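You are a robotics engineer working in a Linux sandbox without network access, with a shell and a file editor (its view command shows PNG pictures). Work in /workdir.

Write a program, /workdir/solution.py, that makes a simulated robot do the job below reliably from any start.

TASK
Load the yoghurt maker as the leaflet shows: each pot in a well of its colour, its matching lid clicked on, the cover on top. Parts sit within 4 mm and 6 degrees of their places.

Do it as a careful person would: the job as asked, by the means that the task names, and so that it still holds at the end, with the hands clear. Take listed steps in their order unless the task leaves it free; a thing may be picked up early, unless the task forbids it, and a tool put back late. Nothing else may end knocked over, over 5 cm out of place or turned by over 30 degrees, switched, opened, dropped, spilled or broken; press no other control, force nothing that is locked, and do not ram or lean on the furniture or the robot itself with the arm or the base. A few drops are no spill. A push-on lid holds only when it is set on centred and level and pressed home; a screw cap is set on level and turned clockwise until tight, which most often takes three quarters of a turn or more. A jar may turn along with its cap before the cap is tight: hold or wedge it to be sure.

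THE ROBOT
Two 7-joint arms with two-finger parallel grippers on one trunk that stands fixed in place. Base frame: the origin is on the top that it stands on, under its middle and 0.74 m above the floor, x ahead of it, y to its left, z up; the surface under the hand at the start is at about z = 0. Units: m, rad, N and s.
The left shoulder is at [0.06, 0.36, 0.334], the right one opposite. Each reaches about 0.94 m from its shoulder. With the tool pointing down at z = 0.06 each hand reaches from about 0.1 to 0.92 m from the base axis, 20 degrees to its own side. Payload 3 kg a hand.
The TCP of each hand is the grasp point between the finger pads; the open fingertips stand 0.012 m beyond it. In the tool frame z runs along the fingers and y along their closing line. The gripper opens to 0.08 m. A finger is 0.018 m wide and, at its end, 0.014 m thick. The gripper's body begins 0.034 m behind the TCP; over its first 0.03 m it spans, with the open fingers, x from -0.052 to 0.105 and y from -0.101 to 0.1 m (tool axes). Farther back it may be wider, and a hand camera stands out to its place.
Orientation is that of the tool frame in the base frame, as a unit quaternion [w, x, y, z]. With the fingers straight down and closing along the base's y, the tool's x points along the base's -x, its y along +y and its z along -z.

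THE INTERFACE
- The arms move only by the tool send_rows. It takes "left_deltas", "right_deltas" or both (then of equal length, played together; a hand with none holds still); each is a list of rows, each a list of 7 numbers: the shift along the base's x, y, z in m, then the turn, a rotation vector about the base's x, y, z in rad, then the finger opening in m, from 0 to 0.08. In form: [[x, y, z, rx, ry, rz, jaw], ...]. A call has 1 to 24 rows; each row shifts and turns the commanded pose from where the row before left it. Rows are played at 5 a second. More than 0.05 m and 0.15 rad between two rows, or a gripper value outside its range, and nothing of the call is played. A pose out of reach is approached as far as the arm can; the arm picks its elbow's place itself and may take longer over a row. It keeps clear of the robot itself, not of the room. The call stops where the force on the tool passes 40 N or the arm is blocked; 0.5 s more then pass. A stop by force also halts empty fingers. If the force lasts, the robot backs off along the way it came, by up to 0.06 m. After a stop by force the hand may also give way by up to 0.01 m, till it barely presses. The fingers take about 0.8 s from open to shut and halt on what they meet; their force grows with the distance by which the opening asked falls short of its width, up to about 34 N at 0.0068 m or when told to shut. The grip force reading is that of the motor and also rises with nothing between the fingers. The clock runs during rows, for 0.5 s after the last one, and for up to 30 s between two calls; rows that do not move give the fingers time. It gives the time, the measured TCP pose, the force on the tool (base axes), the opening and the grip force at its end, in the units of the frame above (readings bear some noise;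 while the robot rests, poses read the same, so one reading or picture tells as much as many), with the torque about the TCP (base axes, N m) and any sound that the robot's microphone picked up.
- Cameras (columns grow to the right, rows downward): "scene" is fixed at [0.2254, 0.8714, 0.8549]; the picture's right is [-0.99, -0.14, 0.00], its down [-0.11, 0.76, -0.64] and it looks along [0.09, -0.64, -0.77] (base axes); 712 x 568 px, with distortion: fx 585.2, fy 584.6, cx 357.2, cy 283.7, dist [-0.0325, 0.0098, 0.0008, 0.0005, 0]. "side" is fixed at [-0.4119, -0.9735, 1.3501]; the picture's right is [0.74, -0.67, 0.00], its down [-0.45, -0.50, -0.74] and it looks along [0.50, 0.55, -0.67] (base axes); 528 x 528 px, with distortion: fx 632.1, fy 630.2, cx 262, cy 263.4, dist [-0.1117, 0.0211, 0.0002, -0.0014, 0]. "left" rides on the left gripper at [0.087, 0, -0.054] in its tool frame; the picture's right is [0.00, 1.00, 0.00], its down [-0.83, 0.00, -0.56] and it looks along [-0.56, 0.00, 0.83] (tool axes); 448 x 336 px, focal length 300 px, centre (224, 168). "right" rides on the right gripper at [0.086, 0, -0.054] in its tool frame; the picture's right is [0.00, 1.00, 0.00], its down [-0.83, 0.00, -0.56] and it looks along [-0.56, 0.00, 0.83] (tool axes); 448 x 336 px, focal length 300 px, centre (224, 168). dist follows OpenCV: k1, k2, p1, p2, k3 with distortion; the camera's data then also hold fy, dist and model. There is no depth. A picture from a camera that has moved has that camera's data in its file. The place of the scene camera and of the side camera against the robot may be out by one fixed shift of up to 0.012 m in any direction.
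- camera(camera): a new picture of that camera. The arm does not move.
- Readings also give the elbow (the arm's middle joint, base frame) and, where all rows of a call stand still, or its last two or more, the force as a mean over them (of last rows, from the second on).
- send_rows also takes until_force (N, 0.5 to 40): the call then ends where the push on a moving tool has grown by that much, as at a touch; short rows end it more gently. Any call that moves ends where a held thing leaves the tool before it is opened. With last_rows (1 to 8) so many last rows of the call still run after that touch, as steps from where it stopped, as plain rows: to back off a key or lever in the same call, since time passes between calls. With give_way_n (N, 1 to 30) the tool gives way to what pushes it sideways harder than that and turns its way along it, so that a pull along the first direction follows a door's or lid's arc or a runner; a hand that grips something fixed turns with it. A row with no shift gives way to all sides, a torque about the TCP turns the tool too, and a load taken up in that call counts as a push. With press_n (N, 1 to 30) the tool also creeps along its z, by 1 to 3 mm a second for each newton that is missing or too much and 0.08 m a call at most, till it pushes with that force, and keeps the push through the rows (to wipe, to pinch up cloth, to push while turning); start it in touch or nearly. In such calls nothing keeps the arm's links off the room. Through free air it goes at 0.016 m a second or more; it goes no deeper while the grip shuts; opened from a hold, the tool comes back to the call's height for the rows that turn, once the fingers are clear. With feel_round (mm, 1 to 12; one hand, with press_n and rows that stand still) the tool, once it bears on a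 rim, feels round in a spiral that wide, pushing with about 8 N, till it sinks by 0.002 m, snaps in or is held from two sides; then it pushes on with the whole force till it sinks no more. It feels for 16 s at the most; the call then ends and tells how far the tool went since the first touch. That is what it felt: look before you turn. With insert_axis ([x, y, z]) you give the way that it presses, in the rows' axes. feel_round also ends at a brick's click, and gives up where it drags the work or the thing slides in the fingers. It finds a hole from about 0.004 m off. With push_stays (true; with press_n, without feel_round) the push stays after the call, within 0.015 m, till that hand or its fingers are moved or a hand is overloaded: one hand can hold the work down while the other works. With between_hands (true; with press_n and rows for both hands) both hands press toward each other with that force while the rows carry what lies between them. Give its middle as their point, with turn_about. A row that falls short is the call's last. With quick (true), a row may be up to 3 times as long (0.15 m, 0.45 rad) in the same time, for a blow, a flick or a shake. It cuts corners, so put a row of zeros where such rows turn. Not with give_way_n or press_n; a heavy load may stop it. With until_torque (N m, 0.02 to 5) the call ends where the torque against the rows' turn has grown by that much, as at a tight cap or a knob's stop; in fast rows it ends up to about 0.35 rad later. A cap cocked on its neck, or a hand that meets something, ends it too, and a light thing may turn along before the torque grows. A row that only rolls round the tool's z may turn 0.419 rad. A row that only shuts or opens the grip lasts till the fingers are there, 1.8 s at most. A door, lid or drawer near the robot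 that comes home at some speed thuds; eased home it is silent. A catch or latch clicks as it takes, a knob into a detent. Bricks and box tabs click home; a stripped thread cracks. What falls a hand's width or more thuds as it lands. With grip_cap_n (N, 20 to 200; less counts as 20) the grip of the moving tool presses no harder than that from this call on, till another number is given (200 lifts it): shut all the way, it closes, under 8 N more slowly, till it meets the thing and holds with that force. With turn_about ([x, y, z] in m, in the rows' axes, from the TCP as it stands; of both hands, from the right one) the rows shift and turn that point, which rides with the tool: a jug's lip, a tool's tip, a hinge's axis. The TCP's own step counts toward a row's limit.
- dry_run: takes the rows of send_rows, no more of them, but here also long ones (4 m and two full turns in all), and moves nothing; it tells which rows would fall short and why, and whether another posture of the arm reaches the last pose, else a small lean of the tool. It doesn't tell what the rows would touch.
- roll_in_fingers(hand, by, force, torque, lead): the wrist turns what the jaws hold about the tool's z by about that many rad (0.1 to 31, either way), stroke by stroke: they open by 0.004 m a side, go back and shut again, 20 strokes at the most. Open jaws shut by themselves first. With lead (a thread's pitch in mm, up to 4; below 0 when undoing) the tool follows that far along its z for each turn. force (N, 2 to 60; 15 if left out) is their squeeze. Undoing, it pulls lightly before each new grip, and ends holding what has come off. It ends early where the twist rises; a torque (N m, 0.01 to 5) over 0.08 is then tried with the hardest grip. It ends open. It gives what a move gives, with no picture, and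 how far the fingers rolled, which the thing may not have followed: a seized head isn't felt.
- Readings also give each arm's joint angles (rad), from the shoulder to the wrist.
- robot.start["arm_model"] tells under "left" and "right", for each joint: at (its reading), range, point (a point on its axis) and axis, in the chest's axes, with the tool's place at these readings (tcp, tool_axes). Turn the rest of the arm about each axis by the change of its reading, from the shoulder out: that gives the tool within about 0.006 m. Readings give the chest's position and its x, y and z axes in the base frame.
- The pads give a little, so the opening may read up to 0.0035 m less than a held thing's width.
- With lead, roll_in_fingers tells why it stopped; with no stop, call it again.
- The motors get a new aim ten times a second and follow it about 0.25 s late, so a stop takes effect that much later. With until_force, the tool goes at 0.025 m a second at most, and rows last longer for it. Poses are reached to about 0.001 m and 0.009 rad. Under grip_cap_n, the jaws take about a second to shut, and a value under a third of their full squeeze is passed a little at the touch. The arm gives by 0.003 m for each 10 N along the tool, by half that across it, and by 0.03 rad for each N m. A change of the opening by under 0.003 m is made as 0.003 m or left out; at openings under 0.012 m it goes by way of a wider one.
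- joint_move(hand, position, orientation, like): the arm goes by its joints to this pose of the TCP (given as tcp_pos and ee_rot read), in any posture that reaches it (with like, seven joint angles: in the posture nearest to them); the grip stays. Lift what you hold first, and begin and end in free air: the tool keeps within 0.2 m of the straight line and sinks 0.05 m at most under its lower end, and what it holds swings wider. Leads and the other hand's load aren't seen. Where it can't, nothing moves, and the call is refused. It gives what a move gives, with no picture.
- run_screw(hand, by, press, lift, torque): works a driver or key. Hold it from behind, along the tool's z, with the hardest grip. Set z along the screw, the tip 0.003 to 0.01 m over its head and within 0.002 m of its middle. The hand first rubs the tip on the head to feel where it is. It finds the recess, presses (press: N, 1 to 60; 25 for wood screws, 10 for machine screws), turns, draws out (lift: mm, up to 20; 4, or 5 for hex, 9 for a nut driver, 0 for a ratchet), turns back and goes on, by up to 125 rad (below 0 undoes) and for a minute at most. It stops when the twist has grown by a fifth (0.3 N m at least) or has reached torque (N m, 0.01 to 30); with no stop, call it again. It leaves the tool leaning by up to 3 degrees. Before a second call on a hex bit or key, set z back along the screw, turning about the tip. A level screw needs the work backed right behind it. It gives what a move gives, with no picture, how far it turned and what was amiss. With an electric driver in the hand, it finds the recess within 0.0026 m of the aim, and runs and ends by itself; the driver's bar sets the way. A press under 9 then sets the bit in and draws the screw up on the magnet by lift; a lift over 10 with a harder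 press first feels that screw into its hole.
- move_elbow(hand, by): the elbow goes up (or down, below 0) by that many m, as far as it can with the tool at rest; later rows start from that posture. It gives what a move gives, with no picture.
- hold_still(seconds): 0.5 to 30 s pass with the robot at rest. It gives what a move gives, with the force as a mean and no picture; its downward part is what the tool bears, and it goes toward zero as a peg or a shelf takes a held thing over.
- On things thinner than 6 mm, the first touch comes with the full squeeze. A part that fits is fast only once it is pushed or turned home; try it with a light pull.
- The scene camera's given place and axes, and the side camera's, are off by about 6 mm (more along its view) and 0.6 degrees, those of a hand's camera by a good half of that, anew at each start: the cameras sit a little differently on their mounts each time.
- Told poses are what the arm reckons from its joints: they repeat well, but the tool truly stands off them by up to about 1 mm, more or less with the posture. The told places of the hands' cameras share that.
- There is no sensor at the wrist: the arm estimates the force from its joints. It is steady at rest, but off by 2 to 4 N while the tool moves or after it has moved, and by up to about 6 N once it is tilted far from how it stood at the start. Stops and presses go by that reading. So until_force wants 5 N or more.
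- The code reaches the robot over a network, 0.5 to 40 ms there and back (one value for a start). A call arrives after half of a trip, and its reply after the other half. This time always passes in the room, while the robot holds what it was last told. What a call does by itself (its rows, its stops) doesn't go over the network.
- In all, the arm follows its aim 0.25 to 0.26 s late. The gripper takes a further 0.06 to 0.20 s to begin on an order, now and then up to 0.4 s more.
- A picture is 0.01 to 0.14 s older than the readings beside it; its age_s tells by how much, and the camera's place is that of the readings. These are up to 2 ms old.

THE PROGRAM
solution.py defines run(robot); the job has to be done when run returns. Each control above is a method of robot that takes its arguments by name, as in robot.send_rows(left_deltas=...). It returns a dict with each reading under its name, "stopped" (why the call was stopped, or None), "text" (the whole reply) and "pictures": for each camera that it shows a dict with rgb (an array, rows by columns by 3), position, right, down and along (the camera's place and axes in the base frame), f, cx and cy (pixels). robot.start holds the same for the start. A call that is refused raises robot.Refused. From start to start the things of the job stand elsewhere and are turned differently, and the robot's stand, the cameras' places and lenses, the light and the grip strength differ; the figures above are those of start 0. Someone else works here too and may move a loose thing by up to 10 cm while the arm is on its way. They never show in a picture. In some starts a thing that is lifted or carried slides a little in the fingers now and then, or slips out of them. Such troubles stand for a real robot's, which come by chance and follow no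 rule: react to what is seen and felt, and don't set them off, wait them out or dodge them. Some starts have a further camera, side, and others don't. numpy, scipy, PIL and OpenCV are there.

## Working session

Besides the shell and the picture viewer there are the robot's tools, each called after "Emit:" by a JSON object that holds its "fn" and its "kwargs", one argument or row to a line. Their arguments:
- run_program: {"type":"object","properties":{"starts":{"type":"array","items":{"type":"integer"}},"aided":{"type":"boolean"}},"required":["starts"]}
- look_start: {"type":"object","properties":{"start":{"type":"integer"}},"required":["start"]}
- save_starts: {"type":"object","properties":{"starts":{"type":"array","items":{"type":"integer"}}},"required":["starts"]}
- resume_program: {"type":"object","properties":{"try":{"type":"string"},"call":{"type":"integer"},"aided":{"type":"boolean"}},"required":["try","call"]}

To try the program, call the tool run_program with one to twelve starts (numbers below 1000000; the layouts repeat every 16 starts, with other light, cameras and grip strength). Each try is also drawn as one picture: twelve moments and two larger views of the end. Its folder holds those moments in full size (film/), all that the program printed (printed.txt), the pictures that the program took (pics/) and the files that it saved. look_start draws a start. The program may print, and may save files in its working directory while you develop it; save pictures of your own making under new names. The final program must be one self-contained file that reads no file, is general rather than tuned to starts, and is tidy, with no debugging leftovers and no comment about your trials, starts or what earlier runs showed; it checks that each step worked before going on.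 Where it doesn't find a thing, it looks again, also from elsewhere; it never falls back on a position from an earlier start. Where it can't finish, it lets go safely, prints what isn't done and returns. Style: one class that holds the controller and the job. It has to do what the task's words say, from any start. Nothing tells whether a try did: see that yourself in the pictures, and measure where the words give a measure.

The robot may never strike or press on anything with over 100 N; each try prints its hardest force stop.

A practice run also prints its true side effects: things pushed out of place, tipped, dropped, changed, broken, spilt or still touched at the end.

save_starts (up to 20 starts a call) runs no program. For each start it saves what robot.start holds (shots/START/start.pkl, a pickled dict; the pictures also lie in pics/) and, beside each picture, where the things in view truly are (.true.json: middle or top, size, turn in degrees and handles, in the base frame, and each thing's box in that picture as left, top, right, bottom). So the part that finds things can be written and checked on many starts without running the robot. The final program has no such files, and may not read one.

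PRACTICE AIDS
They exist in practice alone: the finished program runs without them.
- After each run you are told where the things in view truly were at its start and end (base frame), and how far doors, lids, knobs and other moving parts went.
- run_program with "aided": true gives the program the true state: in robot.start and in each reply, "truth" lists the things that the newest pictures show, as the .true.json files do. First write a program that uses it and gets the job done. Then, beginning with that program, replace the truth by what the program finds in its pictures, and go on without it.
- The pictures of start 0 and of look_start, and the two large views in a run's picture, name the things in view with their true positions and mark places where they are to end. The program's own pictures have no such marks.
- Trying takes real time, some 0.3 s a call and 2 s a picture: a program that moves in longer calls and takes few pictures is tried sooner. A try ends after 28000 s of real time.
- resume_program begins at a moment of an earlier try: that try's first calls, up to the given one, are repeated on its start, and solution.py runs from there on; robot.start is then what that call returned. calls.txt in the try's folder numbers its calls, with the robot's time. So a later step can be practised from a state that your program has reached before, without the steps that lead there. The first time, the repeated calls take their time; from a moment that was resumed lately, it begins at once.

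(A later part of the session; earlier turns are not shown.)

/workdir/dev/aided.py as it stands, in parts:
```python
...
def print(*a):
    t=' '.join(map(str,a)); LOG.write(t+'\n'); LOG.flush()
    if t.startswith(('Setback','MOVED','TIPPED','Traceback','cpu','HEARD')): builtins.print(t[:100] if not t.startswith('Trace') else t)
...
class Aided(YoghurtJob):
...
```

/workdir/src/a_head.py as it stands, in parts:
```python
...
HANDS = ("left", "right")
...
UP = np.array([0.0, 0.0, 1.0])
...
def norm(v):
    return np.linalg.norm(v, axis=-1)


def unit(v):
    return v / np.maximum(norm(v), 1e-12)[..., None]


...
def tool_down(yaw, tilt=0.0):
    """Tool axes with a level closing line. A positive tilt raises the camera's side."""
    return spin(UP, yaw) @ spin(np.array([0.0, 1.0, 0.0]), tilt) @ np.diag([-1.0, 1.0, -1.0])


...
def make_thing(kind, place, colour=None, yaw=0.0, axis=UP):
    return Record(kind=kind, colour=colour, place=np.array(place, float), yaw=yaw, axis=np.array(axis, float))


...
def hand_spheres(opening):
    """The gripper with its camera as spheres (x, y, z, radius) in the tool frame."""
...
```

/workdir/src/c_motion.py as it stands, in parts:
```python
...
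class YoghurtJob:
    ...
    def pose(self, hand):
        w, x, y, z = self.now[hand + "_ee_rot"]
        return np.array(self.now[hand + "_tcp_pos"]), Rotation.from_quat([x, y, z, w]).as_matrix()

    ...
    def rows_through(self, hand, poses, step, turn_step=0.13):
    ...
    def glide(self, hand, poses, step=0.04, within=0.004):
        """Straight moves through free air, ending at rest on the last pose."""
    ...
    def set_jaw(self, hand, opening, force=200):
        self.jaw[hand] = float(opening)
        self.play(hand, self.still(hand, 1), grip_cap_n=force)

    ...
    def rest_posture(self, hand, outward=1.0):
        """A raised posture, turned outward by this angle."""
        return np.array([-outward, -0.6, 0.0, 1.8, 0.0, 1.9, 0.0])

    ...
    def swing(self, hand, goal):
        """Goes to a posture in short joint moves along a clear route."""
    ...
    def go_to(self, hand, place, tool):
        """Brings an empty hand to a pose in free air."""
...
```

```bash
cd /workdir && grep -nE "^(PICK|GRASP|Setback|HEARD|MOVED|Approach|  dry|INHAND|WELL|SURVEY)" runs/008_start2/log.txt | cut -c1-200 | head -60
```

```text
26:SURVEY 12
50:PICK pot red [0.122 0.059 0.   ]
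57:GRASP right yaw 180 tilt -10 cost 1.86 cpu 0.2
64:INHAND pot [-0.3  0.6  0.1] tilt 0 yaw -1
68:INHAND pot [-0.2 -0.4 -0.5] tilt 0 yaw 0
75:WELL [('pot', [1.0, 0.0, 14.0], 0)]
76:PICK pot red [0.315 0.418 0.   ]
85:GRASP left yaw 195 tilt 0 cost 1.54 cpu 0.2
91:  dry left hand would fall short: row 9, 10 (row 9: joint 5, 6 at its end (1 is at the shoulder); short by 0.012 m and 0.017 rad; another posture of the arm reaches the last pose)
92:  dry left hand would fall short: row 10 (row 10: joint 5, 6 at its end (1 is at the shoulder); short by 0.025 m and 0.017 rad; another posture of the arm reaches the last pose)
93:  dry left hand would fall short: row 8, 9, 10 (row 8: joint 5, 6 at its end (1 is at the shoulder); short by 0.017 m and 0.017 rad; another posture of the arm reaches the last pose)
94:  dry left hand would fall short: row 9, 10 (row 9: joint 5, 6 at its end (1 is at the shoulder); short by 0.012 m and 0.017 rad; another posture of the arm reaches the last pose)
95:  dry left hand would fall short: row 10 (row 10: joint 5, 6 at its end (1 is at the shoulder); short by 0.025 m and 0.017 rad; another posture of the arm reaches the last pose)
96:  dry left hand would fall short: row 8, 9, 10 (row 8: joint 5, 6 at its end (1 is at the shoulder); short by 0.017 m and 0.017 rad; another posture of the arm reaches the last pose)
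97:  dry left hand would fall short: row 9, 10 (row 9: joint 5, 6 at its end (1 is at the shoulder); short by 0.012 m and 0.017 rad; another posture of the arm reaches the last pose)
98:  dry left hand would fall short: row 10 (row 10: joint 5, 6 at its end (1 is at the shoulder); short by 0.025 m and 0.035 rad; another posture of the arm reaches the last pose)
99:  dry left hand would fall short: row 8, 9, 10 (row 8: joint 5, 6 at its end (1 is at the shoulder); short by 0.017 m and 0.035 rad; another posture of the arm reaches the last pose)
100:  dry left hand would fall short: row 7, 8, 9, 10, 11 (row 7: joint 5, 6, 7 at its end (1 is at the shoulder); short by 0.013 m and 0.401 rad; another posture of the arm reaches the last pose)
101:  dry left hand would fall short: row 7, 8, 9, 10, 11 (row 7: joint 5, 6, 7 at its end (1 is at the shoulder); short by 0.014 m and 0.367 rad; another posture of the arm reaches the last pose)
102:  dry left hand would fall short: row 7, 8, 9, 10, 11 (row 7: joint 5, 6, 7 at its end (1 is at the shoulder); short by 0.018 m and 0.436 rad; another posture of the arm reaches the last pose)
103:  dry left hand would fall short: row 9, 10 (row 9: joint 5, 6 at its end (1 is at the shoulder); short by 0.012 m and 0.035 rad; another posture of the arm reaches the last pose)
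104:  dry left hand would fall short: row 10 (row 10: joint 5, 6 at its end (1 is at the shoulder); short by 0.025 m and 0.035 rad; another posture of the arm reaches the last pose)
105:  dry left hand would fall short: row 8, 9, 10 (row 8: joint 5, 6 at its end (1 is at the shoulder); short by 0.017 m and 0.035 rad; another posture of the arm reaches the last pose)
106:  dry left hand would fall short: row 7, 8, 9, 10, 11 (row 7: joint 5, 6, 7 at its end (1 is at the shoulder); short by 0.011 m and 0.297 rad; another posture of the arm reaches the last pose)
107:  dry left hand would fall short: row 7, 8, 9, 10, 11 (row 7: joint 5, 6, 7 at its end (1 is at the shoulder); short by 0.009 m and 0.262 rad; another posture of the arm reaches the last pose)
108:  dry left hand would fall short: row 7, 8, 9, 10, 11 (row 7: joint 5, 6, 7 at its end (1 is at the shoulder); short by 0.013 m and 0.332 rad; another posture of the arm reaches the last pose)
109:  dry left hand would fall short: row 9, 10 (row 9: joint 5, 6 at its end (1 is at the shoulder); short by 0.012 m and 0.035 rad; another posture of the arm reaches the last pose)
110:  dry left hand would fall short: row 10 (row 10: joint 5, 6 at its end (1 is at the shoulder); short by 0.025 m and 0.052 rad; another posture of the arm reaches the last pose)
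111:  dry left hand would fall short: row 8, 9, 10 (row 8: joint 5, 6 at its end (1 is at the shoulder); short by 0.017 m and 0.035 rad; another posture of the arm reaches the last pose)
112:  dry left hand would fall short: row 7, 8, 9, 10, 11 (row 7: joint 5, 6, 7 at its end (1 is at the shoulder); short by 0.005 m and 0.192 rad; another posture of the arm reaches the last pose)
113:  dry left hand would fall short: row 7, 8, 9, 10, 11 (row 7: joint 5, 6, 7 at its end (1 is at the shoulder); short by 0.005 m and 0.157 rad; another posture of the arm reaches the last pose)
114:  dry left hand would fall short: row 7, 8, 9, 10, 11 (row 7: joint 5, 6, 7 at its end (1 is at the shoulder); short by 0.009 m and 0.227 rad; another posture of the arm reaches the last pose)
115:  dry left hand would fall short: row 9, 10 (row 9: joint 5, 6 at its end (1 is at the shoulder); short by 0.012 m and 0.017 rad; another posture of the arm reaches the last pose)
116:  dry left hand would fall short: row 10 (row 10: joint 5, 6 at its end (1 is at the shoulder); short by 0.025 m and 0.035 rad; another posture of the arm reaches the last pose)
117:  dry left hand would fall short: row 8, 9, 10 (row 8: joint 5, 6 at its end (1 is at the shoulder); short by 0.009 m and 0.035 rad; another posture of the arm reaches the last pose)
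118:  dry left hand would fall short: row 4, 5, 6, 7, 8, 9, 10, 11 (row 4: joint 6, 7 at its end (1 is at the shoulder); short by 0.006 m and 0.105 rad; another posture of the arm reaches the last pos
119:  dry left hand would fall short: row 4, 5, 6, 7, 8, 9, 10 (row 4: joint 6, 7 at its end (1 is at the shoulder); short by 0.004 m and 0.07 rad; another posture of the arm reaches the last pose)
120:  dry left hand would fall short: row 4, 5, 6, 7, 8, 9, 10, 11 (row 4: joint 6, 7 at its end (1 is at the shoulder); short by 0.011 m and 0.244 rad; another posture of the arm reaches the last pos
121:  dry left hand would fall short: row 9, 10 (row 9: joint 5, 6 at its end (1 is at the shoulder); short by 0.012 m and 0.035 rad; another posture of the arm reaches the last pose)
122:  dry left hand would fall short: row 10 (row 10: joint 5, 6 at its end (1 is at the shoulder); short by 0.025 m and 0.052 rad; another posture of the arm reaches the last pose)
123:  dry left hand would fall short: row 8, 9, 10 (row 8: joint 5, 6 at its end (1 is at the shoulder); short by 0.026 m and 0.052 rad; another posture of the arm reaches the last pose)
124:  dry left hand would fall short: row 7, 8, 9, 10, 11 (row 7: joint 5, 6, 7 at its end (1 is at the shoulder); short by 0.002 m and 0.087 rad; another posture of the arm reaches the last pose)
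125:  dry left hand would fall short: row 7, 8, 9, 10, 11 (row 7: joint 5, 6, 7 at its end (1 is at the shoulder); short by 0.001 m and 0.052 rad; another posture of the arm reaches the last pose)
126:  dry left hand would fall short: row 7, 8, 9, 10, 11 (row 7: joint 5, 6, 7 at its end (1 is at the shoulder); short by 0.007 m and 0.14 rad; another posture of the arm reaches the last pose)
127:  dry left hand would fall short: row 9, 10 (row 9: joint 5, 6 at its end (1 is at the shoulder); short by 0.012 m and 0.035 rad; another posture of the arm reaches the last pose)
128:  dry left hand would fall short: row 10 (row 10: joint 5, 6 at its end (1 is at the shoulder); short by 0.025 m and 0.07 rad; another posture of the arm reaches the last pose)
129:  dry left hand would fall short: row 8, 9, 10 (row 8: joint 5, 6 at its end (1 is at the shoulder); short by 0.026 m and 0.07 rad; another posture of the arm reaches the last pose)
130:  dry left hand would fall short: row 8, 9, 10, 11 (row 8: joint 5, 6, 7 at its end (1 is at the shoulder); short by 0.022 m and 0.541 rad; another posture of the arm reaches the last pose)
131:  dry left hand would fall short: row 8, 9, 10, 11 (row 8: joint 5, 6, 7 at its end (1 is at the shoulder); short by 0.021 m and 0.506 rad; another posture of the arm reaches the last pose)
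132:  dry left hand would fall short: row 7, 8, 9, 10, 11 (row 7: joint 5, 6, 7 at its end (1 is at the shoulder); short by 0.003 m and 0.052 rad; another posture of the arm reaches the last pose)
133:  dry left hand would fall short: row 9, 10 (row 9: joint 5, 6 at its end (1 is at the shoulder); short by 0.012 m and 0.017 rad; another posture of the arm reaches the last pose)
134:  dry left hand would fall short: row 10 (row 10: joint 5, 6 at its end (1 is at the shoulder); short by 0.025 m and 0.035 rad; another posture of the arm reaches the last pose)
135:  dry left hand would fall short: row 8, 9, 10 (row 8: joint 5, 6 at its end (1 is at the shoulder); short by 0.009 m and 0.035 rad; another posture of the arm reaches the last pose)
136:  dry left hand would fall short: row 4, 5, 6, 7, 8, 9, 10, 11 (row 4: joint 6, 7 at its end (1 is at the shoulder); short by 0.005 m and 0.122 rad; another posture of the arm reaches the last pos
137:  dry left hand would fall short: row 5, 6, 7, 8, 9, 10, 11 (row 5: joint 6, 7 at its end (1 is at the shoulder); short by 0.025 m and 0.593 rad; another posture of the arm reaches the last pose)
138:  dry left hand would fall short: row 4, 5, 6, 7, 8, 9, 10, 11 (row 4: joint 6, 7 at its end (1 is at the shoulder); short by 0.01 m and 0.227 rad; another posture of the arm reaches the last pose
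139:  dry left hand would fall short: row 9, 10 (row 9: joint 5, 6 at its end (1 is at the shoulder); short by 0.012 m and 0.035 rad; another posture of the arm reaches the last pose)
140:  dry left hand would fall short: row 10 (row 10: joint 5, 6 at its end (1 is at the shoulder); short by 0.025 m and 0.052 rad; another posture of the arm reaches the last pose)
141:  dry left hand would fall short: row 8, 9, 10 (row 8: joint 5, 6 at its end (1 is at the shoulder); short by 0.009 m and 0.035 rad; another posture of the arm reaches the last pose)
142:  dry left hand would fall short: row 4, 5, 6, 7, 8, 9, 10, 11 (row 4: joint 6, 7 at its end (1 is at the shoulder); short by 0.003 m and 0.052 rad; another posture of the arm reaches the last pos
```

View /workdir/runs/008_start2/film.png

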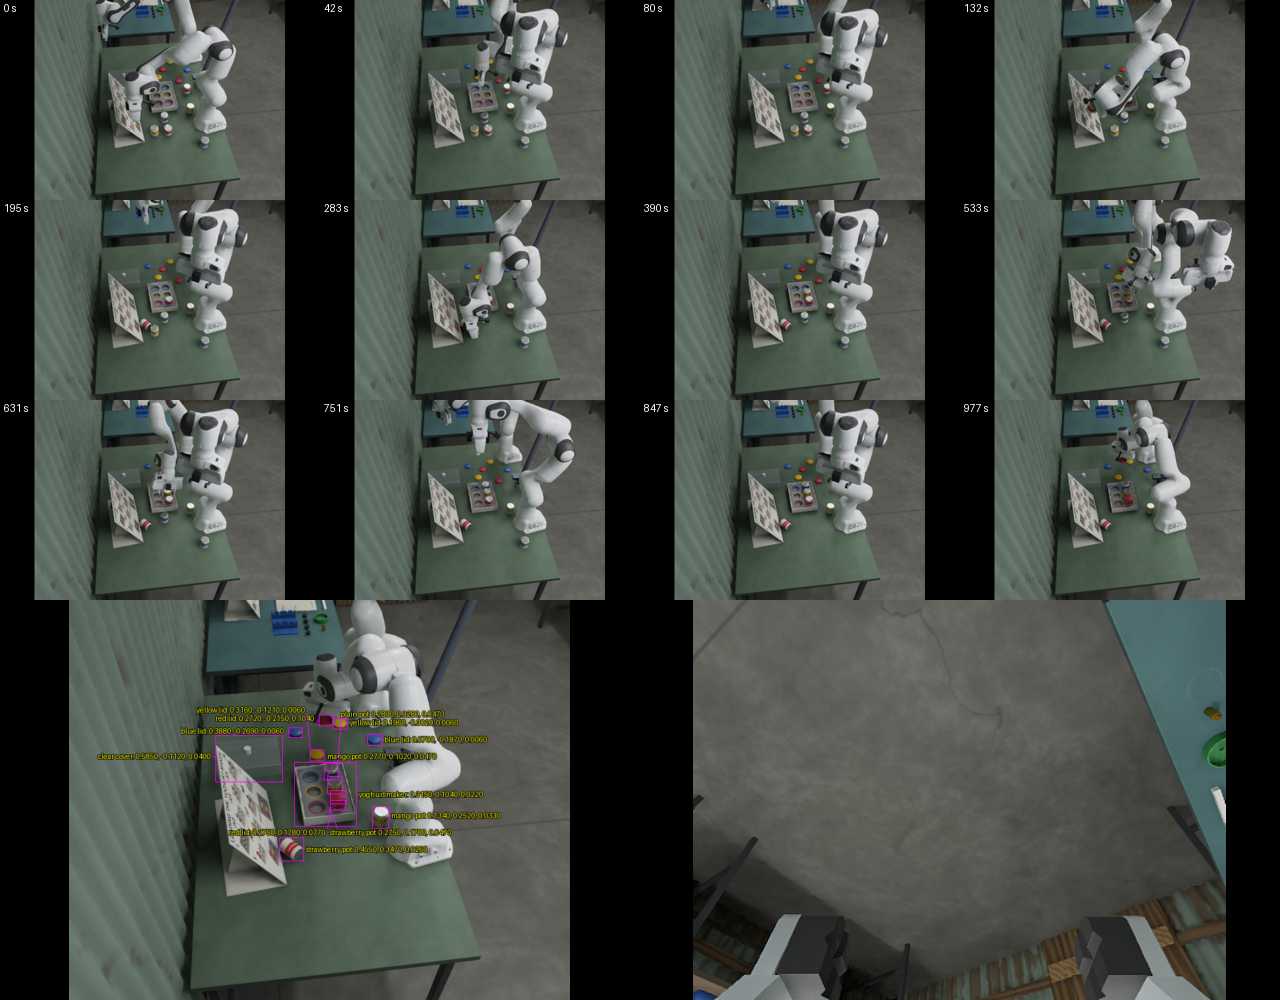

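```bash
cd /workdir && cat > dev/lg.sh <<'EOF'
#!/bin/bash
# lg.sh run : compact event list
grep -nE "^(PICK|GRASP|Setback|HEARD|MOVED|Approach|TIPPED|Trace)" runs/$1/log.txt | cut -c1-${2:-110} | awk -F: '{k=$2} k!=p{print} {p=k}'
EOF
chmod +x dev/lg.sh; dev/lg.sh 008_start2 | head -50; awk 'NR>=143 && !/dry/' runs/008_start2/log.txt | head -16 | cut -c1-200
```

```text
50:PICK pot red [0.122 0.059 0.   ]
57:GRASP right yaw 180 tilt -10 cost 1.86 cpu 0.2
76:PICK pot red [0.315 0.418 0.   ]
85:GRASP left yaw 195 tilt 0 cost 1.54 cpu 0.2
152:Setback: pot 1 a joint move was refused
176:TIPPED namespace(kind='pot', colour='red', place=array([ 0.455,  0.347, -0.007]), yaw=np.float64(0.6981317
185:Setback: pot 1 not found
208:TIPPED namespace(kind='pot', colour='red', place=array([ 0.455,  0.347, -0.007]), yaw=np.float64(0.6981317
217:Setback: pot 1 not found
240:TIPPED namespace(kind='pot', colour='red', place=array([ 0.455,  0.347, -0.007]), yaw=np.float64(0.6981317
249:Setback: pot 1 not found
272:TIPPED namespace(kind='pot', colour='red', place=array([ 0.455,  0.347, -0.007]), yaw=np.float64(0.6981317
281:PICK pot yellow [0.401 0.411 0.   ]
287:GRASP left yaw 0 tilt 10 cost 1.41 cpu 0.2
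308:PICK pot yellow [0.134 0.252 0.   ]
337:Approach: a joint move was refused right [ 90. -20.] 3.59
357:Setback: pot 3 no way to reach the pot
381:TIPPED namespace(kind='pot', colour='red', place=array([ 0.455,  0.347, -0.007]), yaw=np.float64(0.6981317
390:PICK pot yellow [0.134 0.252 0.   ]
399:Approach: no clear way for the right arm right [120. -20.] 4.37
454:Setback: pot 3 no way to reach the pot
477:TIPPED namespace(kind='pot', colour='red', place=array([ 0.455,  0.347, -0.007]), yaw=np.float64(0.6981317
486:PICK pot yellow [0.134 0.252 0.   ]
491:Approach: a joint move was refused right [255.  30.] 5.93
534:Setback: pot 3 no way to reach the pot
559:TIPPED namespace(kind='pot', colour='red', place=array([ 0.455,  0.347, -0.007]), yaw=np.float64(0.6981317
568:PICK pot yellow [0.134 0.252 0.   ]
573:Approach: a joint move was refused right [255.  30.] 6.45
628:Setback: pot 3 no way to reach the pot
651:TIPPED namespace(kind='pot', colour='red', place=array([ 0.455,  0.347, -0.007]), yaw=np.float64(0.6981317
660:PICK pot blue [0.324 0.309 0.   ]
668:GRASP right yaw 105 tilt 0 cost 1.41 cpu 0.2
687:PICK pot blue [0.099 0.536 0.   ]
696:GRASP left yaw 255 tilt -10 cost 2.36 cpu 0.4
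764:Setback: pot 5 a joint move was refused
766:HEARD thud, thud 777.8
789:TIPPED namespace(kind='pot', colour='red', place=array([ 0.455,  0.347, -0.007]), yaw=np.float64(0.6981317
790:TIPPED namespace(kind='pot', colour='blue', place=array([ 0.481,  0.704, -0.747]), yaw=np.float64(0.593411
791:TIPPED namespace(kind='pot', colour='red', place=array([ 0.455,  0.347, -0.007]), yaw=np.float64(0.6981317
792:TIPPED namespace(kind='pot', colour='blue', place=array([ 0.481,  0.704, -0.747]), yaw=np.float64(0.593411
793:TIPPED namespace(kind='pot', colour='red', place=array([ 0.455,  0.347, -0.007]), yaw=np.float64(0.6981317
794:TIPPED namespace(kind='pot', colour='blue', place=array([ 0.481,  0.704, -0.747]), yaw=np.float64(0.593411
795:TIPPED namespace(kind='pot', colour='red', place=array([ 0.455,  0.347, -0.007]), yaw=np.float64(0.6981317
796:TIPPED namespace(kind='pot', colour='blue', place=array([ 0.481,  0.704, -0.747]), yaw=np.float64(0.593411
797:TIPPED namespace(kind='pot', colour='red', place=array([ 0.455,  0.347, -0.007]), yaw=np.float64(0.6981317
798:TIPPED namespace(kind='pot', colour='blue', place=array([ 0.481,  0.704, -0.747]), yaw=np.float64(0.593411
799:TIPPED namespace(kind='pot', colour='red', place=array([ 0.455,  0.347, -0.007]), yaw=np.float64(0.6981317
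800:TIPPED namespace(kind='pot', colour='blue', place=array([ 0.481,  0.704, -0.747]), yaw=np.float64(0.593411
801:TIPPED namespace(kind='pot', colour='red', place=array([ 0.455,  0.347, -0.007]), yaw=np.float64(0.6981317
802:TIPPED namespace(kind='pot', colour='blue', place=array([ 0.481,  0.704, -0.747]), yaw=np.float64(0.593411
   132.3 joint l [0.5227, 0.3713, 0.2456] w0.0497 F[-0.6, -0.8, -2.4] q[1.2, -0.1, -1.4, 2.4, -2.5, -0.3, -0.5] 0.03 
Setback: pot 1 a joint move was refused
   133.5 send_ l [0.5228, 0.3709, 0.2454] w0.0697 F[0.1, -0.2, -0.9] q[1.2, -0.1, -1.4, 2.4, -2.5, -0.3, -0.5]  
   135.2 joint l [0.6612, 0.5752, 0.3863] w0.0697 F[-0.5, -0.7, -0.3] q[1.0, 0.0, -1.3, 2.2, -1.7, 0.4, -0.5] 0.01 
   137.0 joint l [0.5409, 0.7179, 0.437] w0.0697 F[-0.1, -0.5, 0.5] q[0.6, 0.1, -1.1, 1.9, -1.0, 1.2, -0.5] 0.07 
   138.7 joint l [0.4253, 0.6198, 0.4202] w0.0697 F[0.7, 0.1, -0.5] q[0.5, 0.1, -1.0, 1.7, -0.3, 2.0, -0.6] 0.01 
   139.5 send_ l [0.4253, 0.62, 0.4202] w0.0697 F[0.7, 0.5, -0.6] q[0.5, 0.2, -1.0, 1.7, -0.3, 2.0, -0.6]  
   141.2 joint l [0.4244, 0.3196, 0.4201] w0.0697 F[1.8, 0.0, 0.1] q[0.7, -0.1, -0.6, 1.9, 0.0, 2.1, 0.1] 0.02 
   141.9 send_ l [0.4249, 0.3199, 0.4202] w0.0697 F[1.0, -0.2, -0.5] q[0.7, -0.1, -0.6, 1.9, 0.0, 2.1, 0.1]  
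   143.8 joint l [0.3796, 0.3603, 0.42] w0.0697 F[0.5, 0.7, -0.9] q[-0.0, -0.6, 0.0, 2.4, 0.0, 1.5, -0.0] 0.0 
   144.6 send_ l [0.3797, 0.3601, 0.42] w0.0697 F[0.6, 0.7, -0.7] q[-0.0, -0.6, 0.0, 2.4, 0.0, 1.5, -0.0]  
   146.7 joint l [0.3803, 0.0495, 0.4194] w0.0697 F[1.7, 0.6, -0.6] q[0.7, -0.3, -0.0, 2.1, 0.1, 1.4, 0.7] 0.01 
   147.4 send_ l [0.3805, 0.05, 0.4195] w0.0697 F[1.7, 0.4, -0.3] q[0.7, -0.3, -0.0, 2.1, 0.1, 1.4, 0.7]  
   149.4 joint l [0.425, 0.0204, 0.4202] w0.0697 F[0.4, 0.1, -0.8] q[0.0, 0.3, 0.6, 1.6, 0.3, 2.0, 0.7] 0.02 
   150.1 send_ l [0.4249, 0.0201, 0.42] w0.0697 F[0.5, -0.1, -0.7] q[0.0, 0.3, 0.6, 1.6, 0.3, 2.0, 0.7]  
   152.4 joint l [0.4918, 0.3904, 0.5344] w0.0697 F[1.2, -0.8, -0.5] q[-0.5, -0.2, 0.3, 1.7, 0.2, 1.9, 0.4] 0.02 
```

```bash
cd /workdir && dev/lg.sh 008_start3 | cut -c1-90 | awk '!/Approach/ || n++<14'; dev/lg.sh 008_start4; grep -c dry runs/008_start*/log.txt
```

```text
49:PICK pot red [0.421 0.236 0.   ]
54:GRASP left yaw 300 tilt 0 cost 0.79 cpu 0.2
73:PICK pot red [0.283 0.483 0.   ]
79:GRASP left yaw 210 tilt 0 cost 1.49 cpu 0.4
163:PICK pot yellow [0.323 0.234 0.   ]
171:GRASP right yaw 105 tilt 0 cost 1.20 cpu 0.2
190:PICK pot yellow [0.301 0.344 0.   ]
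200:GRASP left yaw 90 tilt 0 cost 1.47 cpu 0.5
285:PICK pot blue [0.134 0.196 0.   ]
294:GRASP right yaw 120 tilt -10 cost 1.64 cpu 0.2
313:PICK pot blue [0.184 0.399 0.   ]
320:Approach: a joint move was refused right [345.  40.] 5.29
367:Setback: pot 5 no way to reach the pot
389:PICK pot blue [0.184 0.399 0.   ]
390:Setback: pot 5 no way to reach the pot
414:PICK pot blue [0.184 0.399 0.   ]
415:Setback: pot 5 no way to reach the pot
439:PICK pot blue [0.184 0.399 0.   ]
440:Setback: pot 5 no way to reach the pot
464:PICK lid red [ 0.53  -0.046  0.   ]
468:GRASP right yaw 45 tilt 0 cost 1.30 cpu 0.1
492:PICK lid red [ 0.326 -0.414  0.   ]
498:GRASP right yaw 150 tilt 0 cost 1.31 cpu 0.2
565:Setback: lid 1 a joint move was refused
567:HEARD thud 565.7
592:PICK lid red [ 0.646 -0.537  0.   ]
596:GRASP right yaw 30 tilt 0 cost 1.00 cpu 0.1
620:PICK lid yellow [ 0.332 -0.247  0.   ]
629:GRASP left yaw 30 tilt 0 cost 1.72 cpu 0.2
655:PICK lid yellow [0.111 0.105 0.   ]
663:GRASP right yaw 210 tilt 0 cost 1.44 cpu 0.2
687:PICK lid blue [0.113 0.012 0.   ]
695:GRASP left yaw 150 tilt -20 cost 4.52 cpu 0.1
721:PICK lid blue [ 0.18  -0.281  0.   ]
739:Setback: lid 5 a joint move was refused
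766:PICK lid blue [ 0.18  -0.281  0.   ]
775:Setback: lid 5 a joint move was refused
800:PICK lid blue [ 0.18  -0.281  0.   ]
807:Approach: a joint move was refused left [255. -20.] 2.69
810:GRASP left yaw 240 tilt -20 cost 2.73 cpu 0.2
816:Traceback (most recent call last):
50:PICK pot red [0.288 0.188 0.   ]
58:GRASP right yaw 120 tilt 0 cost 1.12 cpu 0.2
77:PICK pot red [0.182 0.249 0.   ]
84:GRASP right yaw 150 tilt -10 cost 1.92 cpu 0.2
103:PICK pot yellow [0.287 0.491 0.   ]
112:GRASP left yaw 210 tilt 0 cost 1.54 cpu 0.2
178:Setback: pot 2 no clear way for the left arm
180:HEARD thud 163.3
205:Traceback (most recent call last):
runs/008_start1/log.txt:114
runs/008_start2/log.txt:135
runs/008_start3/log.txt:186
runs/008_start4/log.txt:60
```

```bash
cd /workdir && grep -n -i refus runs/008_start*/calls.txt | head -5 | cut -c1-300; sed -n 186,192p runs/008_start2/calls.txt | cut -c1-200; sed -n 308,358p runs/008_start2/log.txt | grep -v " joint " | cut -c1-200 | head -16;  sed -n 721,740p runs/008_start3/log.txt | cut -c1-150 | tail -9
```

```text
186 154.8 s joint_move
187 156.6 s joint_move
188 158.4 s joint_move
189 159.1 s send_rows
190 159.1 s camera
191 160.8 s joint_move
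192 161.5 s send_rows
PICK pot yellow [0.134 0.252 0.   ]
   309.5 send_ r [0.2297, -0.6245, 0.6546] w0.0718 F[0.8, -0.3, 1.5] q[-1.0, -0.6, 0.0, 1.8, 0.0, 1.9, 0.0]  
  dry right hand would fall short: row 1 (row 1: the arm would meet the robot's body; short by 0.045 m and 0.0 rad; no clear posture reaches the last pose from here; it does with the tool turned by [0
   317.4 send_ r [0.1346, 0.2525, 0.111] w0.0718 F[1.0, 0.3, 0.2] q[1.2, 0.5, 0.3, 2.2, 0.1, 0.2, -0.6]  
  dry right hand would fall short: row 1 (row 1: the arm would meet the robot's body; short by 0.045 m and 0.0 rad; no clear posture reaches the last pose from here; it does with the tool turned by [0
   321.8 send_ r [0.1343, 0.2515, 0.1113] w0.0718 F[1.7, 0.1, 0.6] q[1.0, 0.5, 0.4, 2.2, -0.2, 0.2, -0.3]  
  dry right hand would fall short: row 1 (row 1: the arm would meet the robot's body; short by 0.045 m and 0.0 rad; no clear posture reaches the last pose from here; it does with the tool turned by [0
   325.1 send_ r [0.1337, 0.2522, 0.1113] w0.0718 F[1.3, 1.2, 0.2] q[1.4, 0.5, 0.1, 2.2, 0.5, 0.2, -0.8]  
  dry right hand would fall short: row 1 (row 1: the arm would meet the robot's body; short by 0.045 m and 0.0 rad; no clear posture reaches the last pose from here; it does with the tool turned by [0
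   328.7 send_ r [0.134, 0.2519, 0.111] w0.0718 F[1.2, -0.3, -0.1] q[0.8, 0.6, 0.6, 2.2, -0.5, 0.2, -0.1]  
  dry right hand would fall short: row 1 (row 1: the arm would meet the robot's body; short by 0.045 m and 0.0 rad; no clear posture reaches the last pose from here; it does with the tool turned by [0
   331.7 send_ r [0.134, 0.2517, 0.1114] w0.0718 F[0.3, 0.2, -0.2] q[0.6, 0.7, 0.8, 2.1, -0.9, 0.3, 0.2]  
   336.9 send_ r [0.2097, 0.1974, 0.1616] w0.0718 F[1.4, 0.1, 0.6] q[1.6, 0.3, -0.3, 2.2, 0.4, 0.6, -0.7]  
   339.2 send_ r [0.2623, 0.2526, 0.2479] w0.0718 F[0.6, -0.4, -0.3] q[1.3, 0.3, -0.1, 2.1, -0.1, 0.5, -0.2]  
Approach: no clear way for the right arm right [120. -20.] 3.87
   341.3 send_ r [0.2623, 0.2526, 0.2479] w0.0718 F[0.3, -0.6, -0.3] q[1.3, 0.3, -0.1, 2.1, -0.1, 0.5, -0.2]  
   794.2 joint l [0.2147, -0.2668, 0.1618] w0.0741 F[-1.3, 0.6, 1.8] q[0.5, 0.8, 1.0, 1.7, -0.6, 1.0, -1.3] 0.02 
   795.3 joint l [0.1799, -0.281, 0.1097] w0.0741 F[-0.4, 1.9, 1.2] q[0.5, 1.0, 1.0, 1.7, -0.8, 1.0, -1.3] 0.03 
  dry left hand would fall short: row 1 (row 1: the arm would meet the robot's body; short by 0.086 m and 0.0 rad; no clear posture reaches the last p
   796.1 send_ l [0.1801, -0.2809, 0.1099] w0.0741 F[-0.5, 1.7, 1.2] q[0.5, 1.0, 1.0, 1.7, -0.8, 1.0, -1.3]  
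   797.5 joint l [0.2933, -0.2754, 0.1723] w0.0741 F[-1.4, 0.5, 0.9] q[0.6, 0.6, 0.7, 1.8, -0.5, 0.8, -1.1] 0.01 
   798.8 joint l [0.1795, -0.2809, 0.1099] w0.0741 F[-1.1, 0.7, 3.3] q[0.8, 0.7, 0.6, 1.9, -0.4, 0.6, -0.8] 0.01 
  dry left hand would fall short: row 1 (row 1: the arm would meet the robot's body; short by 0.086 m and 0.0 rad; no clear posture reaches the last p
Setback: lid 5 a joint move was refused
   799.9 send_ l [0.1798, -0.2809, 0.13] w0.0741 F[-2.1, 0.4, 0.5] q[0.7, 0.7, 0.7, 1.9, -0.4, 0.7, -0.8]  
```

```bash
cd /workdir && cat > dev/exp_guard.py <<'EOF'

import re
def probe(j,h,poses):
    rows=j.rows_through(h,poses,np.inf,np.inf); t=j.robot.dry_run(**{h+'_deltas':rows})['text'].split('\n')[0]
    m=re.search(r'\(row (\d+): (.*?); short by ([\d.]+) m and ([\d.]+) rad',t)
    if not m: return None,'ok',t
    if int(m.group(1))<len(rows): return None,'early '+m.group(2)[:25],t
    return float(m.group(3)),m.group(2),t
def run(robot):
    j=Aided(robot); j.leaflet=make_thing('leaflet',[.58,.15,0],yaw=-np.pi/2)
    for hand in HANDS:
        place, tool = j.pose(hand)
        j.glide(hand, [(place + [-0.02, 0, 0.06], tool), (np.array([0.42, place[1], 0.45]), tool)])
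    j.swing('left',j.rest_posture('left',1.6))
    h='right'; j.set_jaw(h,0.0); foot=j.arms['left'].foot
    j.go_to(h,np.array([.36,.2,.25]),tool_down(np.radians(-45),np.radians(50)))
    out=[]
    for tilt in (75,):
      for az in (-75,-60,-45,-30,-15,0,15):
        d=np.array([np.cos(np.radians(az)),np.sin(np.radians(az)),0]); line=[]
        for z in (-.03,0.0,0.03,0.06,0.09,0.12,0.15,0.18):
            tool=tool_down(np.radians(np.clip(az,-55,-15)),np.radians(tilt))
            s,why,t=probe(j,h,[(foot+.22*d+z*UP,tool),(foot+z*UP,tool)])
            line.append('%s%s'%(s,'' if 'body' in why and s else '('+why[:14]+')'))
        builtins.print('az',az,*line)
EOF
cat src/a_head.py src/c_motion.py src/d_job.py dev/aided.py dev/exp_guard.py > solution.py; grep -m3 "turned by" runs/008_start2/log.txt | cut -c100-400; grep -h -i "refus" runs/00[2-5]*/printed.txt | cut -c1-400 | head -5
```

```text
5 m and 0.0 rad; no clear posture reaches the last pose from here; it does with the tool turned by [0.14, 0.209, 0.07] rad about the base axes)
5 m and 0.0 rad; no clear posture reaches the last pose from here; it does with the tool turned by [0.14, 0.209, 0.07] rad about the base axes)
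5 m and 0.0 rad; no clear posture reaches the last pose from here; it does with the tool turned by [0.14, 0.209, 0.07] rad about the base axes)
```

Emit:
{"fn": "run_program", "kwargs": {
  "starts": [14],
  "aided": true
}}

```text
start 14: the program ran to its end; ended at 14 s after 63 calls; force stops 0; side effects: none; picture: runs/009_start14/film.png
truly, at the start (base frame, m): yoghurt maker middle [0.36, 0.174, 0.022], turned -92.0 degrees; strawberry pot middle [0.08, 0.535, 0.033], turned 129.0 degrees; strawberry pot middle [0.188, 0.609, 0.033], turned -98.0 degrees; mango pot middle [0.337, 0.465, 0.033], turned -164.0 degrees; mango pot middle [0.322, 0.571, 0.033], turned 5.0 degrees; plain pot middle [0.245, 0.69, 0.033], turned -127.0 degrees; plain pot middle [0.439, 0.514, 0.033], turned 12.0 degrees; clear cover middle [0.524, -0.158, 0.04], turned -73.0 degrees; red lid middle [0.245, -0.178, 0.006], turned 23.0 degrees; red lid middle [0.285, -0.008, 0.006], turned -13.0 degrees; yellow lid middle [0.072, 0.151, 0.006], turned -126.0 degrees; yellow lid middle [0.204, 0.192, 0.006], turned 21.0 degrees; blue lid middle [0.091, -0.189, 0.006], turned 133.0 degrees; blue lid middle [0.167, 0.012, 0.006], turned -139.0 degrees; leaflet middle [0.611, 0.324, 0.133], turned -98.0 degrees
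truly, at the end (base frame, m): yoghurt maker middle [0.36, 0.174, 0.022], turned -92.0 degrees; strawberry pot middle [0.08, 0.535, 0.033], turned 129.0 degrees; strawberry pot middle [0.188, 0.609, 0.033], turned -98.0 degrees; mango pot middle [0.337, 0.465, 0.033], turned -164.0 degrees; mango pot middle [0.322, 0.571, 0.033], turned 5.0 degrees; plain pot middle [0.245, 0.69, 0.033], turned -127.0 degrees; plain pot middle [0.439, 0.514, 0.033], turned 12.0 degrees; clear cover middle [0.524, -0.158, 0.04], turned -73.0 degrees; red lid middle [0.245, -0.178, 0.006], turned 23.0 degrees; red lid middle [0.285, -0.008, 0.006], turned -13.0 degrees; yellow lid middle [0.072, 0.151, 0.006], turned -126.0 degrees; yellow lid middle [0.204, 0.192, 0.006], turned 21.0 degrees; blue lid middle [0.091, -0.189, 0.006], turned 133.0 degrees; blue lid middle [0.167, 0.012, 0.006], turned -139.0 degrees; leaflet middle [0.611, 0.324, 0.133], turned -98.0 degrees
az -75 0.087 0.087 0.122 0.122 0.122 0.122 0.121 0.087(the arm would )
az -60 0.084 0.084 0.121 0.121 0.121 0.121 0.118 0.084(the arm would )
az -45 0.084 0.084 0.12 0.12 0.12 0.12 0.118 0.084(the arm would )
az -30 0.082 0.082 0.12 0.12 0.12 0.12 0.118 0.092(the arm would )
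az -15 0.082 0.082 0.118 0.118 0.118 0.118 0.117 0.099(the arm would )
az 0 None(early joint 2 ) None(early the arm ) None(early the arm ) None(early the arm ) 0.121 0.121 0.118 0.103(the arm would )
az 15 None(early the arm ) None(early the arm ) None(early the arm ) None(early the arm ) None(early the arm ) None(early the arm ) None(early the arm ) None(early the arm )
```

```bash
cd /workdir && python3 - <<'EOF'
s=open('dev/exp_guard.py').read()
s=s[:s.index("    out=[]")]+'''    out=[]
    az=np.radians(-40); d=np.array([np.cos(az),np.sin(az),0])
    def rec(tag,poses,jaw):
        s,why,t=probe(j,h,poses)
        p=None if s is None else poses[-1][0]+s*unit(poses[-2][0]-poses[-1][0])
        out.append(dict(tag=tag,p=p,tool=poses[-1][1],why=why,jaw=jaw,s=s))
    # cylinder top and bottom, mast
    for z in np.arange(-.01,.2,.01):
        tool=tool_down(az,np.radians(90)); rec(('cyl',z),[(foot+.22*d+z*UP,tool),(foot+z*UP,tool)],0)
    for a in (-30,0,30):
        e=np.array([np.cos(np.radians(a)),np.sin(np.radians(a)),0])
        for z in (.0,.02,.04,.06,.08,.1,.12,.14,.17,.2,.25,.3,.4):
            tool=tool_down(np.radians(a),np.radians(80)); rec(('mast',a,z),[(.25*e+z*UP,tool),(z*UP-.1*e,tool)],0)
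    j.set_jaw(h,0.072)
    for rel in range(0,360,15):
        try: j.go_to(h,foot+.33*d+.2*UP,tool_down(az+np.radians(rel),0))
        except Setback as e: print('skip',rel,e); continue
        for tilt in (-45,-30,-15,0,15,30,45,60):
            for z in (0.02,0.05):
                tool=tool_down(az+np.radians(rel),np.radians(tilt))
                rec(('hand',rel,tilt,z),[(foot+.28*d+z*UP,tool),(foot+z*UP,tool)],.072)
    pickle.dump(out,open('probe.pkl','wb'))
'''
open('dev/exp_guard.py','w').write(s)
EOF
cat src/a_head.py src/c_motion.py src/d_job.py dev/aided.py dev/exp_guard.py > solution.py
```

```text
(no output)
```

Emit:
{"fn": "run_program", "kwargs": {
  "starts": [14],
  "aided": true
}}

```text
start 14: the program ran to its end; ended at 94 s after 508 calls; force stops 0; side effects: none; picture: runs/010_start14/film.png
truly, at the start (base frame, m): yoghurt maker middle [0.36, 0.174, 0.022], turned -92.0 degrees; strawberry pot middle [0.08, 0.535, 0.033], turned 129.0 degrees; strawberry pot middle [0.188, 0.609, 0.033], turned -98.0 degrees; mango pot middle [0.337, 0.465, 0.033], turned -164.0 degrees; mango pot middle [0.322, 0.571, 0.033], turned 5.0 degrees; plain pot middle [0.245, 0.69, 0.033], turned -127.0 degrees; plain pot middle [0.439, 0.514, 0.033], turned 12.0 degrees; clear cover middle [0.524, -0.158, 0.04], turned -73.0 degrees; red lid middle [0.245, -0.178, 0.006], turned 23.0 degrees; red lid middle [0.285, -0.008, 0.006], turned -13.0 degrees; yellow lid middle [0.072, 0.151, 0.006], turned -126.0 degrees; yellow lid middle [0.204, 0.192, 0.006], turned 21.0 degrees; blue lid middle [0.091, -0.189, 0.006], turned 133.0 degrees; blue lid middle [0.167, 0.012, 0.006], turned -139.0 degrees; leaflet middle [0.611,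 0.324, 0.133], turned -98.0 degrees
truly, at the end (base frame, m): yoghurt maker middle [0.36, 0.174, 0.022], turned -92.0 degrees; strawberry pot middle [0.08, 0.535, 0.033], turned 129.0 degrees; strawberry pot middle [0.188, 0.609, 0.033], turned -98.0 degrees; mango pot middle [0.337, 0.465, 0.033], turned -164.0 degrees; mango pot middle [0.322, 0.571, 0.033], turned 5.0 degrees; plain pot middle [0.245, 0.69, 0.033], turned -127.0 degrees; plain pot middle [0.439, 0.514, 0.033], turned 12.0 degrees; clear cover middle [0.524, -0.158, 0.04], turned -73.0 degrees; red lid middle [0.245, -0.178, 0.006], turned 23.0 degrees; red lid middle [0.285, -0.008, 0.006], turned -13.0 degrees; yellow lid middle [0.072, 0.151, 0.006], turned -126.0 degrees; yellow lid middle [0.204, 0.192, 0.006], turned 21.0 degrees; blue lid middle [0.091, -0.189, 0.006], turned 133.0 degrees; blue lid middle [0.167, 0.012, 0.006], turned -139.0 degrees; leaflet middle [0.611, 0.324, 0.133], turned -98.0 degrees
```

```bash
cd /workdir && cat > dev/pg.py <<'EOF'
import pickle,sys,glob
exec(open('src/a_head.py').read())
O=pickle.load(open(sorted(glob.glob('runs/*/probe.pkl'))[-1],'rb'))
foot=np.array([.06,.36,0])
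def w(o): return 'b' if 'body' in o['why'] else 'o' if 'other' in o['why'] else 'j' if 'joint' in o['why'] else '?'
print('cyl',[(round(o['tag'][1],2),o['s'],w(o)) for o in O if o['tag'][0]=='cyl'])
for a in(-30,0,30): print('mast',a,[(o['tag'][2],o['s'] and round(o['s']-.1,3),w(o)) for o in O if o['tag'][:2]==('mast',a)])
for z in (.02,.05):
  print('z',z)
  for rel in range(0,360,15):
    line=[]
    for o in O:
        if o['tag'][:2]==('hand',rel) and o['tag'][3]==z:
            if o['p'] is None: line.append('    -    '); continue
            S=hand_spheres(o['jaw']); c=o['p']+S[:,:3]@o['tool'].T
            dr=norm((c-foot)[:,:2])-.108; dz=c[:,2]-.15
            g=np.where((dr>0)&(dz>0),np.hypot(dr,dz),np.maximum(dr,dz))-S[:,3]
            line.append('%3d%s%+4d '%(o['s']*1000,w(o),g.min()*1000))
    if line and (z==.02 or rel%45==0): print('%3d'%rel,*line)
EOF
python3 dev/pg.py
```

```text
cyl [(np.float64(-0.01), 0.056, 'b'), (np.float64(0.0), 0.056, 'b'), (np.float64(0.01), 0.056, 'b'), (np.float64(0.02), 0.071, 'b'), (np.float64(0.03), 0.118, 'b'), (np.float64(0.04), 0.118, 'b'), (np.float64(0.05), 0.118, 'b'), (np.float64(0.06), 0.118, 'b'), (np.float64(0.07), 0.118, 'b'), (np.float64(0.08), 0.118, 'b'), (np.float64(0.09), 0.118, 'b'), (np.float64(0.1), 0.118, 'b'), (np.float64(0.11), 0.118, 'b'), (np.float64(0.12), 0.118, 'b'), (np.float64(0.13), 0.118, 'b'), (np.float64(0.14), 0.118, 'b'), (np.float64(0.15), 0.118, 'b'), (np.float64(0.16), 0.117, 'b'), (np.float64(0.17), 0.082, 'o'), (np.float64(0.18), 0.082, 'o'), (np.float64(0.19), 0.082, 'o')]
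mast -30 [(0.0, 0.011, 'b'), (0.02, 0.067, 'b'), (0.04, 0.069, 'b'), (0.06, 0.064, 'b'), (0.08, 0.048, 'b'), (0.1, 0.045, 'b'), (0.12, 0.03, 'b'), (0.14, 0.025, 'b'), (0.17, 0.019, 'b'), (0.2, 0.014, 'b'), (0.25, 0.005, 'b'), (0.3, -0.008, 'b'), (0.4, -0.039, 'b')]
mast 0 [(0.0, 0.011, 'b'), (0.02, 0.066, 'b'), (0.04, 0.069, 'b'), (0.06, 0.064, 'b'), (0.08, 0.048, 'b'), (0.1, 0.045, 'b'), (0.12, 0.028, 'b'), (0.14, 0.023, 'b'), (0.17, 0.017, 'b'), (0.2, 0.011, 'b'), (0.25, 0.0, 'b'), (0.3, -0.011, 'b'), (0.4, -0.033, 'b')]
mast 30 [(0.0, 0.011, 'b'), (0.02, 0.067, 'b'), (0.04, 0.069, 'b'), (0.06, 0.064, 'b'), (0.08, 0.048, 'b'), (0.1, 0.045, 'b'), (0.12, 0.028, 'b'), (0.14, 0.025, 'b'), (0.17, 0.019, 'b'), (0.2, 0.014, 'b'), (0.25, 0.003, 'b'), (0.3, -0.008, 'b'), (0.4, -0.039, 'b')]
z 0.02
  0     -     268b +27  229b  -6  216b  -7  194b -10  166b -14  139b -14  112b -13 
 15     -     227b  -6  226b  -2  213b  -4  193b  -7  166b -12  140b -12  114b -11 
 30     -     211b  -2  204b  -5  195b  -6  181b  -7  162b  -9  140b -10  115b -21 
 45     -     214b  -2  193b  -6  168b -11  160b -11  152b  -8  137b -10  131b -16 
 60 233b  +3  223b  +1  207b  -3  193b  -3  181b  -5  169b  -5  158b  -5  146b  -8 
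 75 216b  -2  216b  -1  213b  +0  206b  -1  200b  -2  193b  -3  184b  -5  176?  -6 
 90 204b  -2  206b  -2  207b  -2  210b  -1  207b  -2  206b  -2  203b  -3  276? +70 
105 185b  -4  192b  -4  200b  -2  206b  -1  213b  +0  216b  -1  216o  -2      -    
120 159b  -4  171b  -3  182b  -4  194b  -2  207b  -3  223b  +1  233o  +3      -    
135 134b -13  141b  -5  155b  -6  169b -10  191o  -8  214b  -2  233b  +3      -    
150 121b -15  133b  -3  147b  +0  158b  -2  198o +14  216o +12  257b +36      -    
165 114b -10  131b  -1  147b  -2  160b  -4  194o +16  226b +38  280b +74      -    
180 109b  -6  128b  -4  144b  -5  158b  -8  187o  +7  229b +38      -         -    
195 114b -11  131b  -1  147b  -2  160b  -4  185o  +7  226b +38  279b +73      -    
210 120b -16  133b  -3  147b  +0  158b  -2  193b  +9  222b +18  249b +28  279b +45 
225 134b -13  139b  -8  153b  -8  178b  -2  207b  +6  229b +12  242b +12  249b +10 
240 159b  -4  171b  -4  182b  -4  195b  -1  210b  +0  219b  -2  225b  -4  228b  -5 
255 185b  -4  193b  -3  200b  -2  206b  -1  210b  -3  211b  -6  213b  -5  213b  -4 
270 203b  -3  206b  -2  206b  -3  206b  -5  206b  -3  206b  -2  203b  -3  200b  -3 
285 212b  -6  211b  -6  210b  -3  206b  -1  200b  -2  194b  -2  185b  -4      -    
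300 225o  -4  219b  -2  209b  -1  195b  -1  182b  -4  169b  -5  159b  -4      -    
315 242b +12  229b +12  207b  +6  179b  -1  160b -11  150b -11  137b -10  152j  +4 
330 249b +28  222b  +7  203b  -7  194b  -7  181b  -8  160b -11  140b -10  115b -21 
345     -         -     233b  +3  213b  -4  193b  -7  166b -12  141b -11  114b -11 
z 0.05
  0     -     254o +13  229o  -6  216b  -7  194b -10  165b -15  137b -13  115b  -6 
 45     -     214b  -2  193b  -6  168o -11  160b -11  163o  +1  149b  +1  149b  +1 
 90 204b  -2  206b  -2  207b  -2  210b  -1  207b  -2  216o  +7  207o  +0  254? +48 
135 149b  +1  147b  +0  155b  -6  169o -10  219o +18  233o +16  252o +22      -    
180 114b  -1  128b  -4  144b  -5  163o  -3  220o +40  255o +64      -         -    
225 147b  +0  152o  +3  153b  -8  176b  -4  203b  +3  229b +12  242b +12  249b +10 
270 204o  -2  209o  +0  206b  -3  206b  -5  206b  -3  206b  -2  203b  -3  200b  -3 
315 265o +35  232o +15  217o +16  178b  -2  160b -11  150b -11  149b  +1  149b  +1 
```

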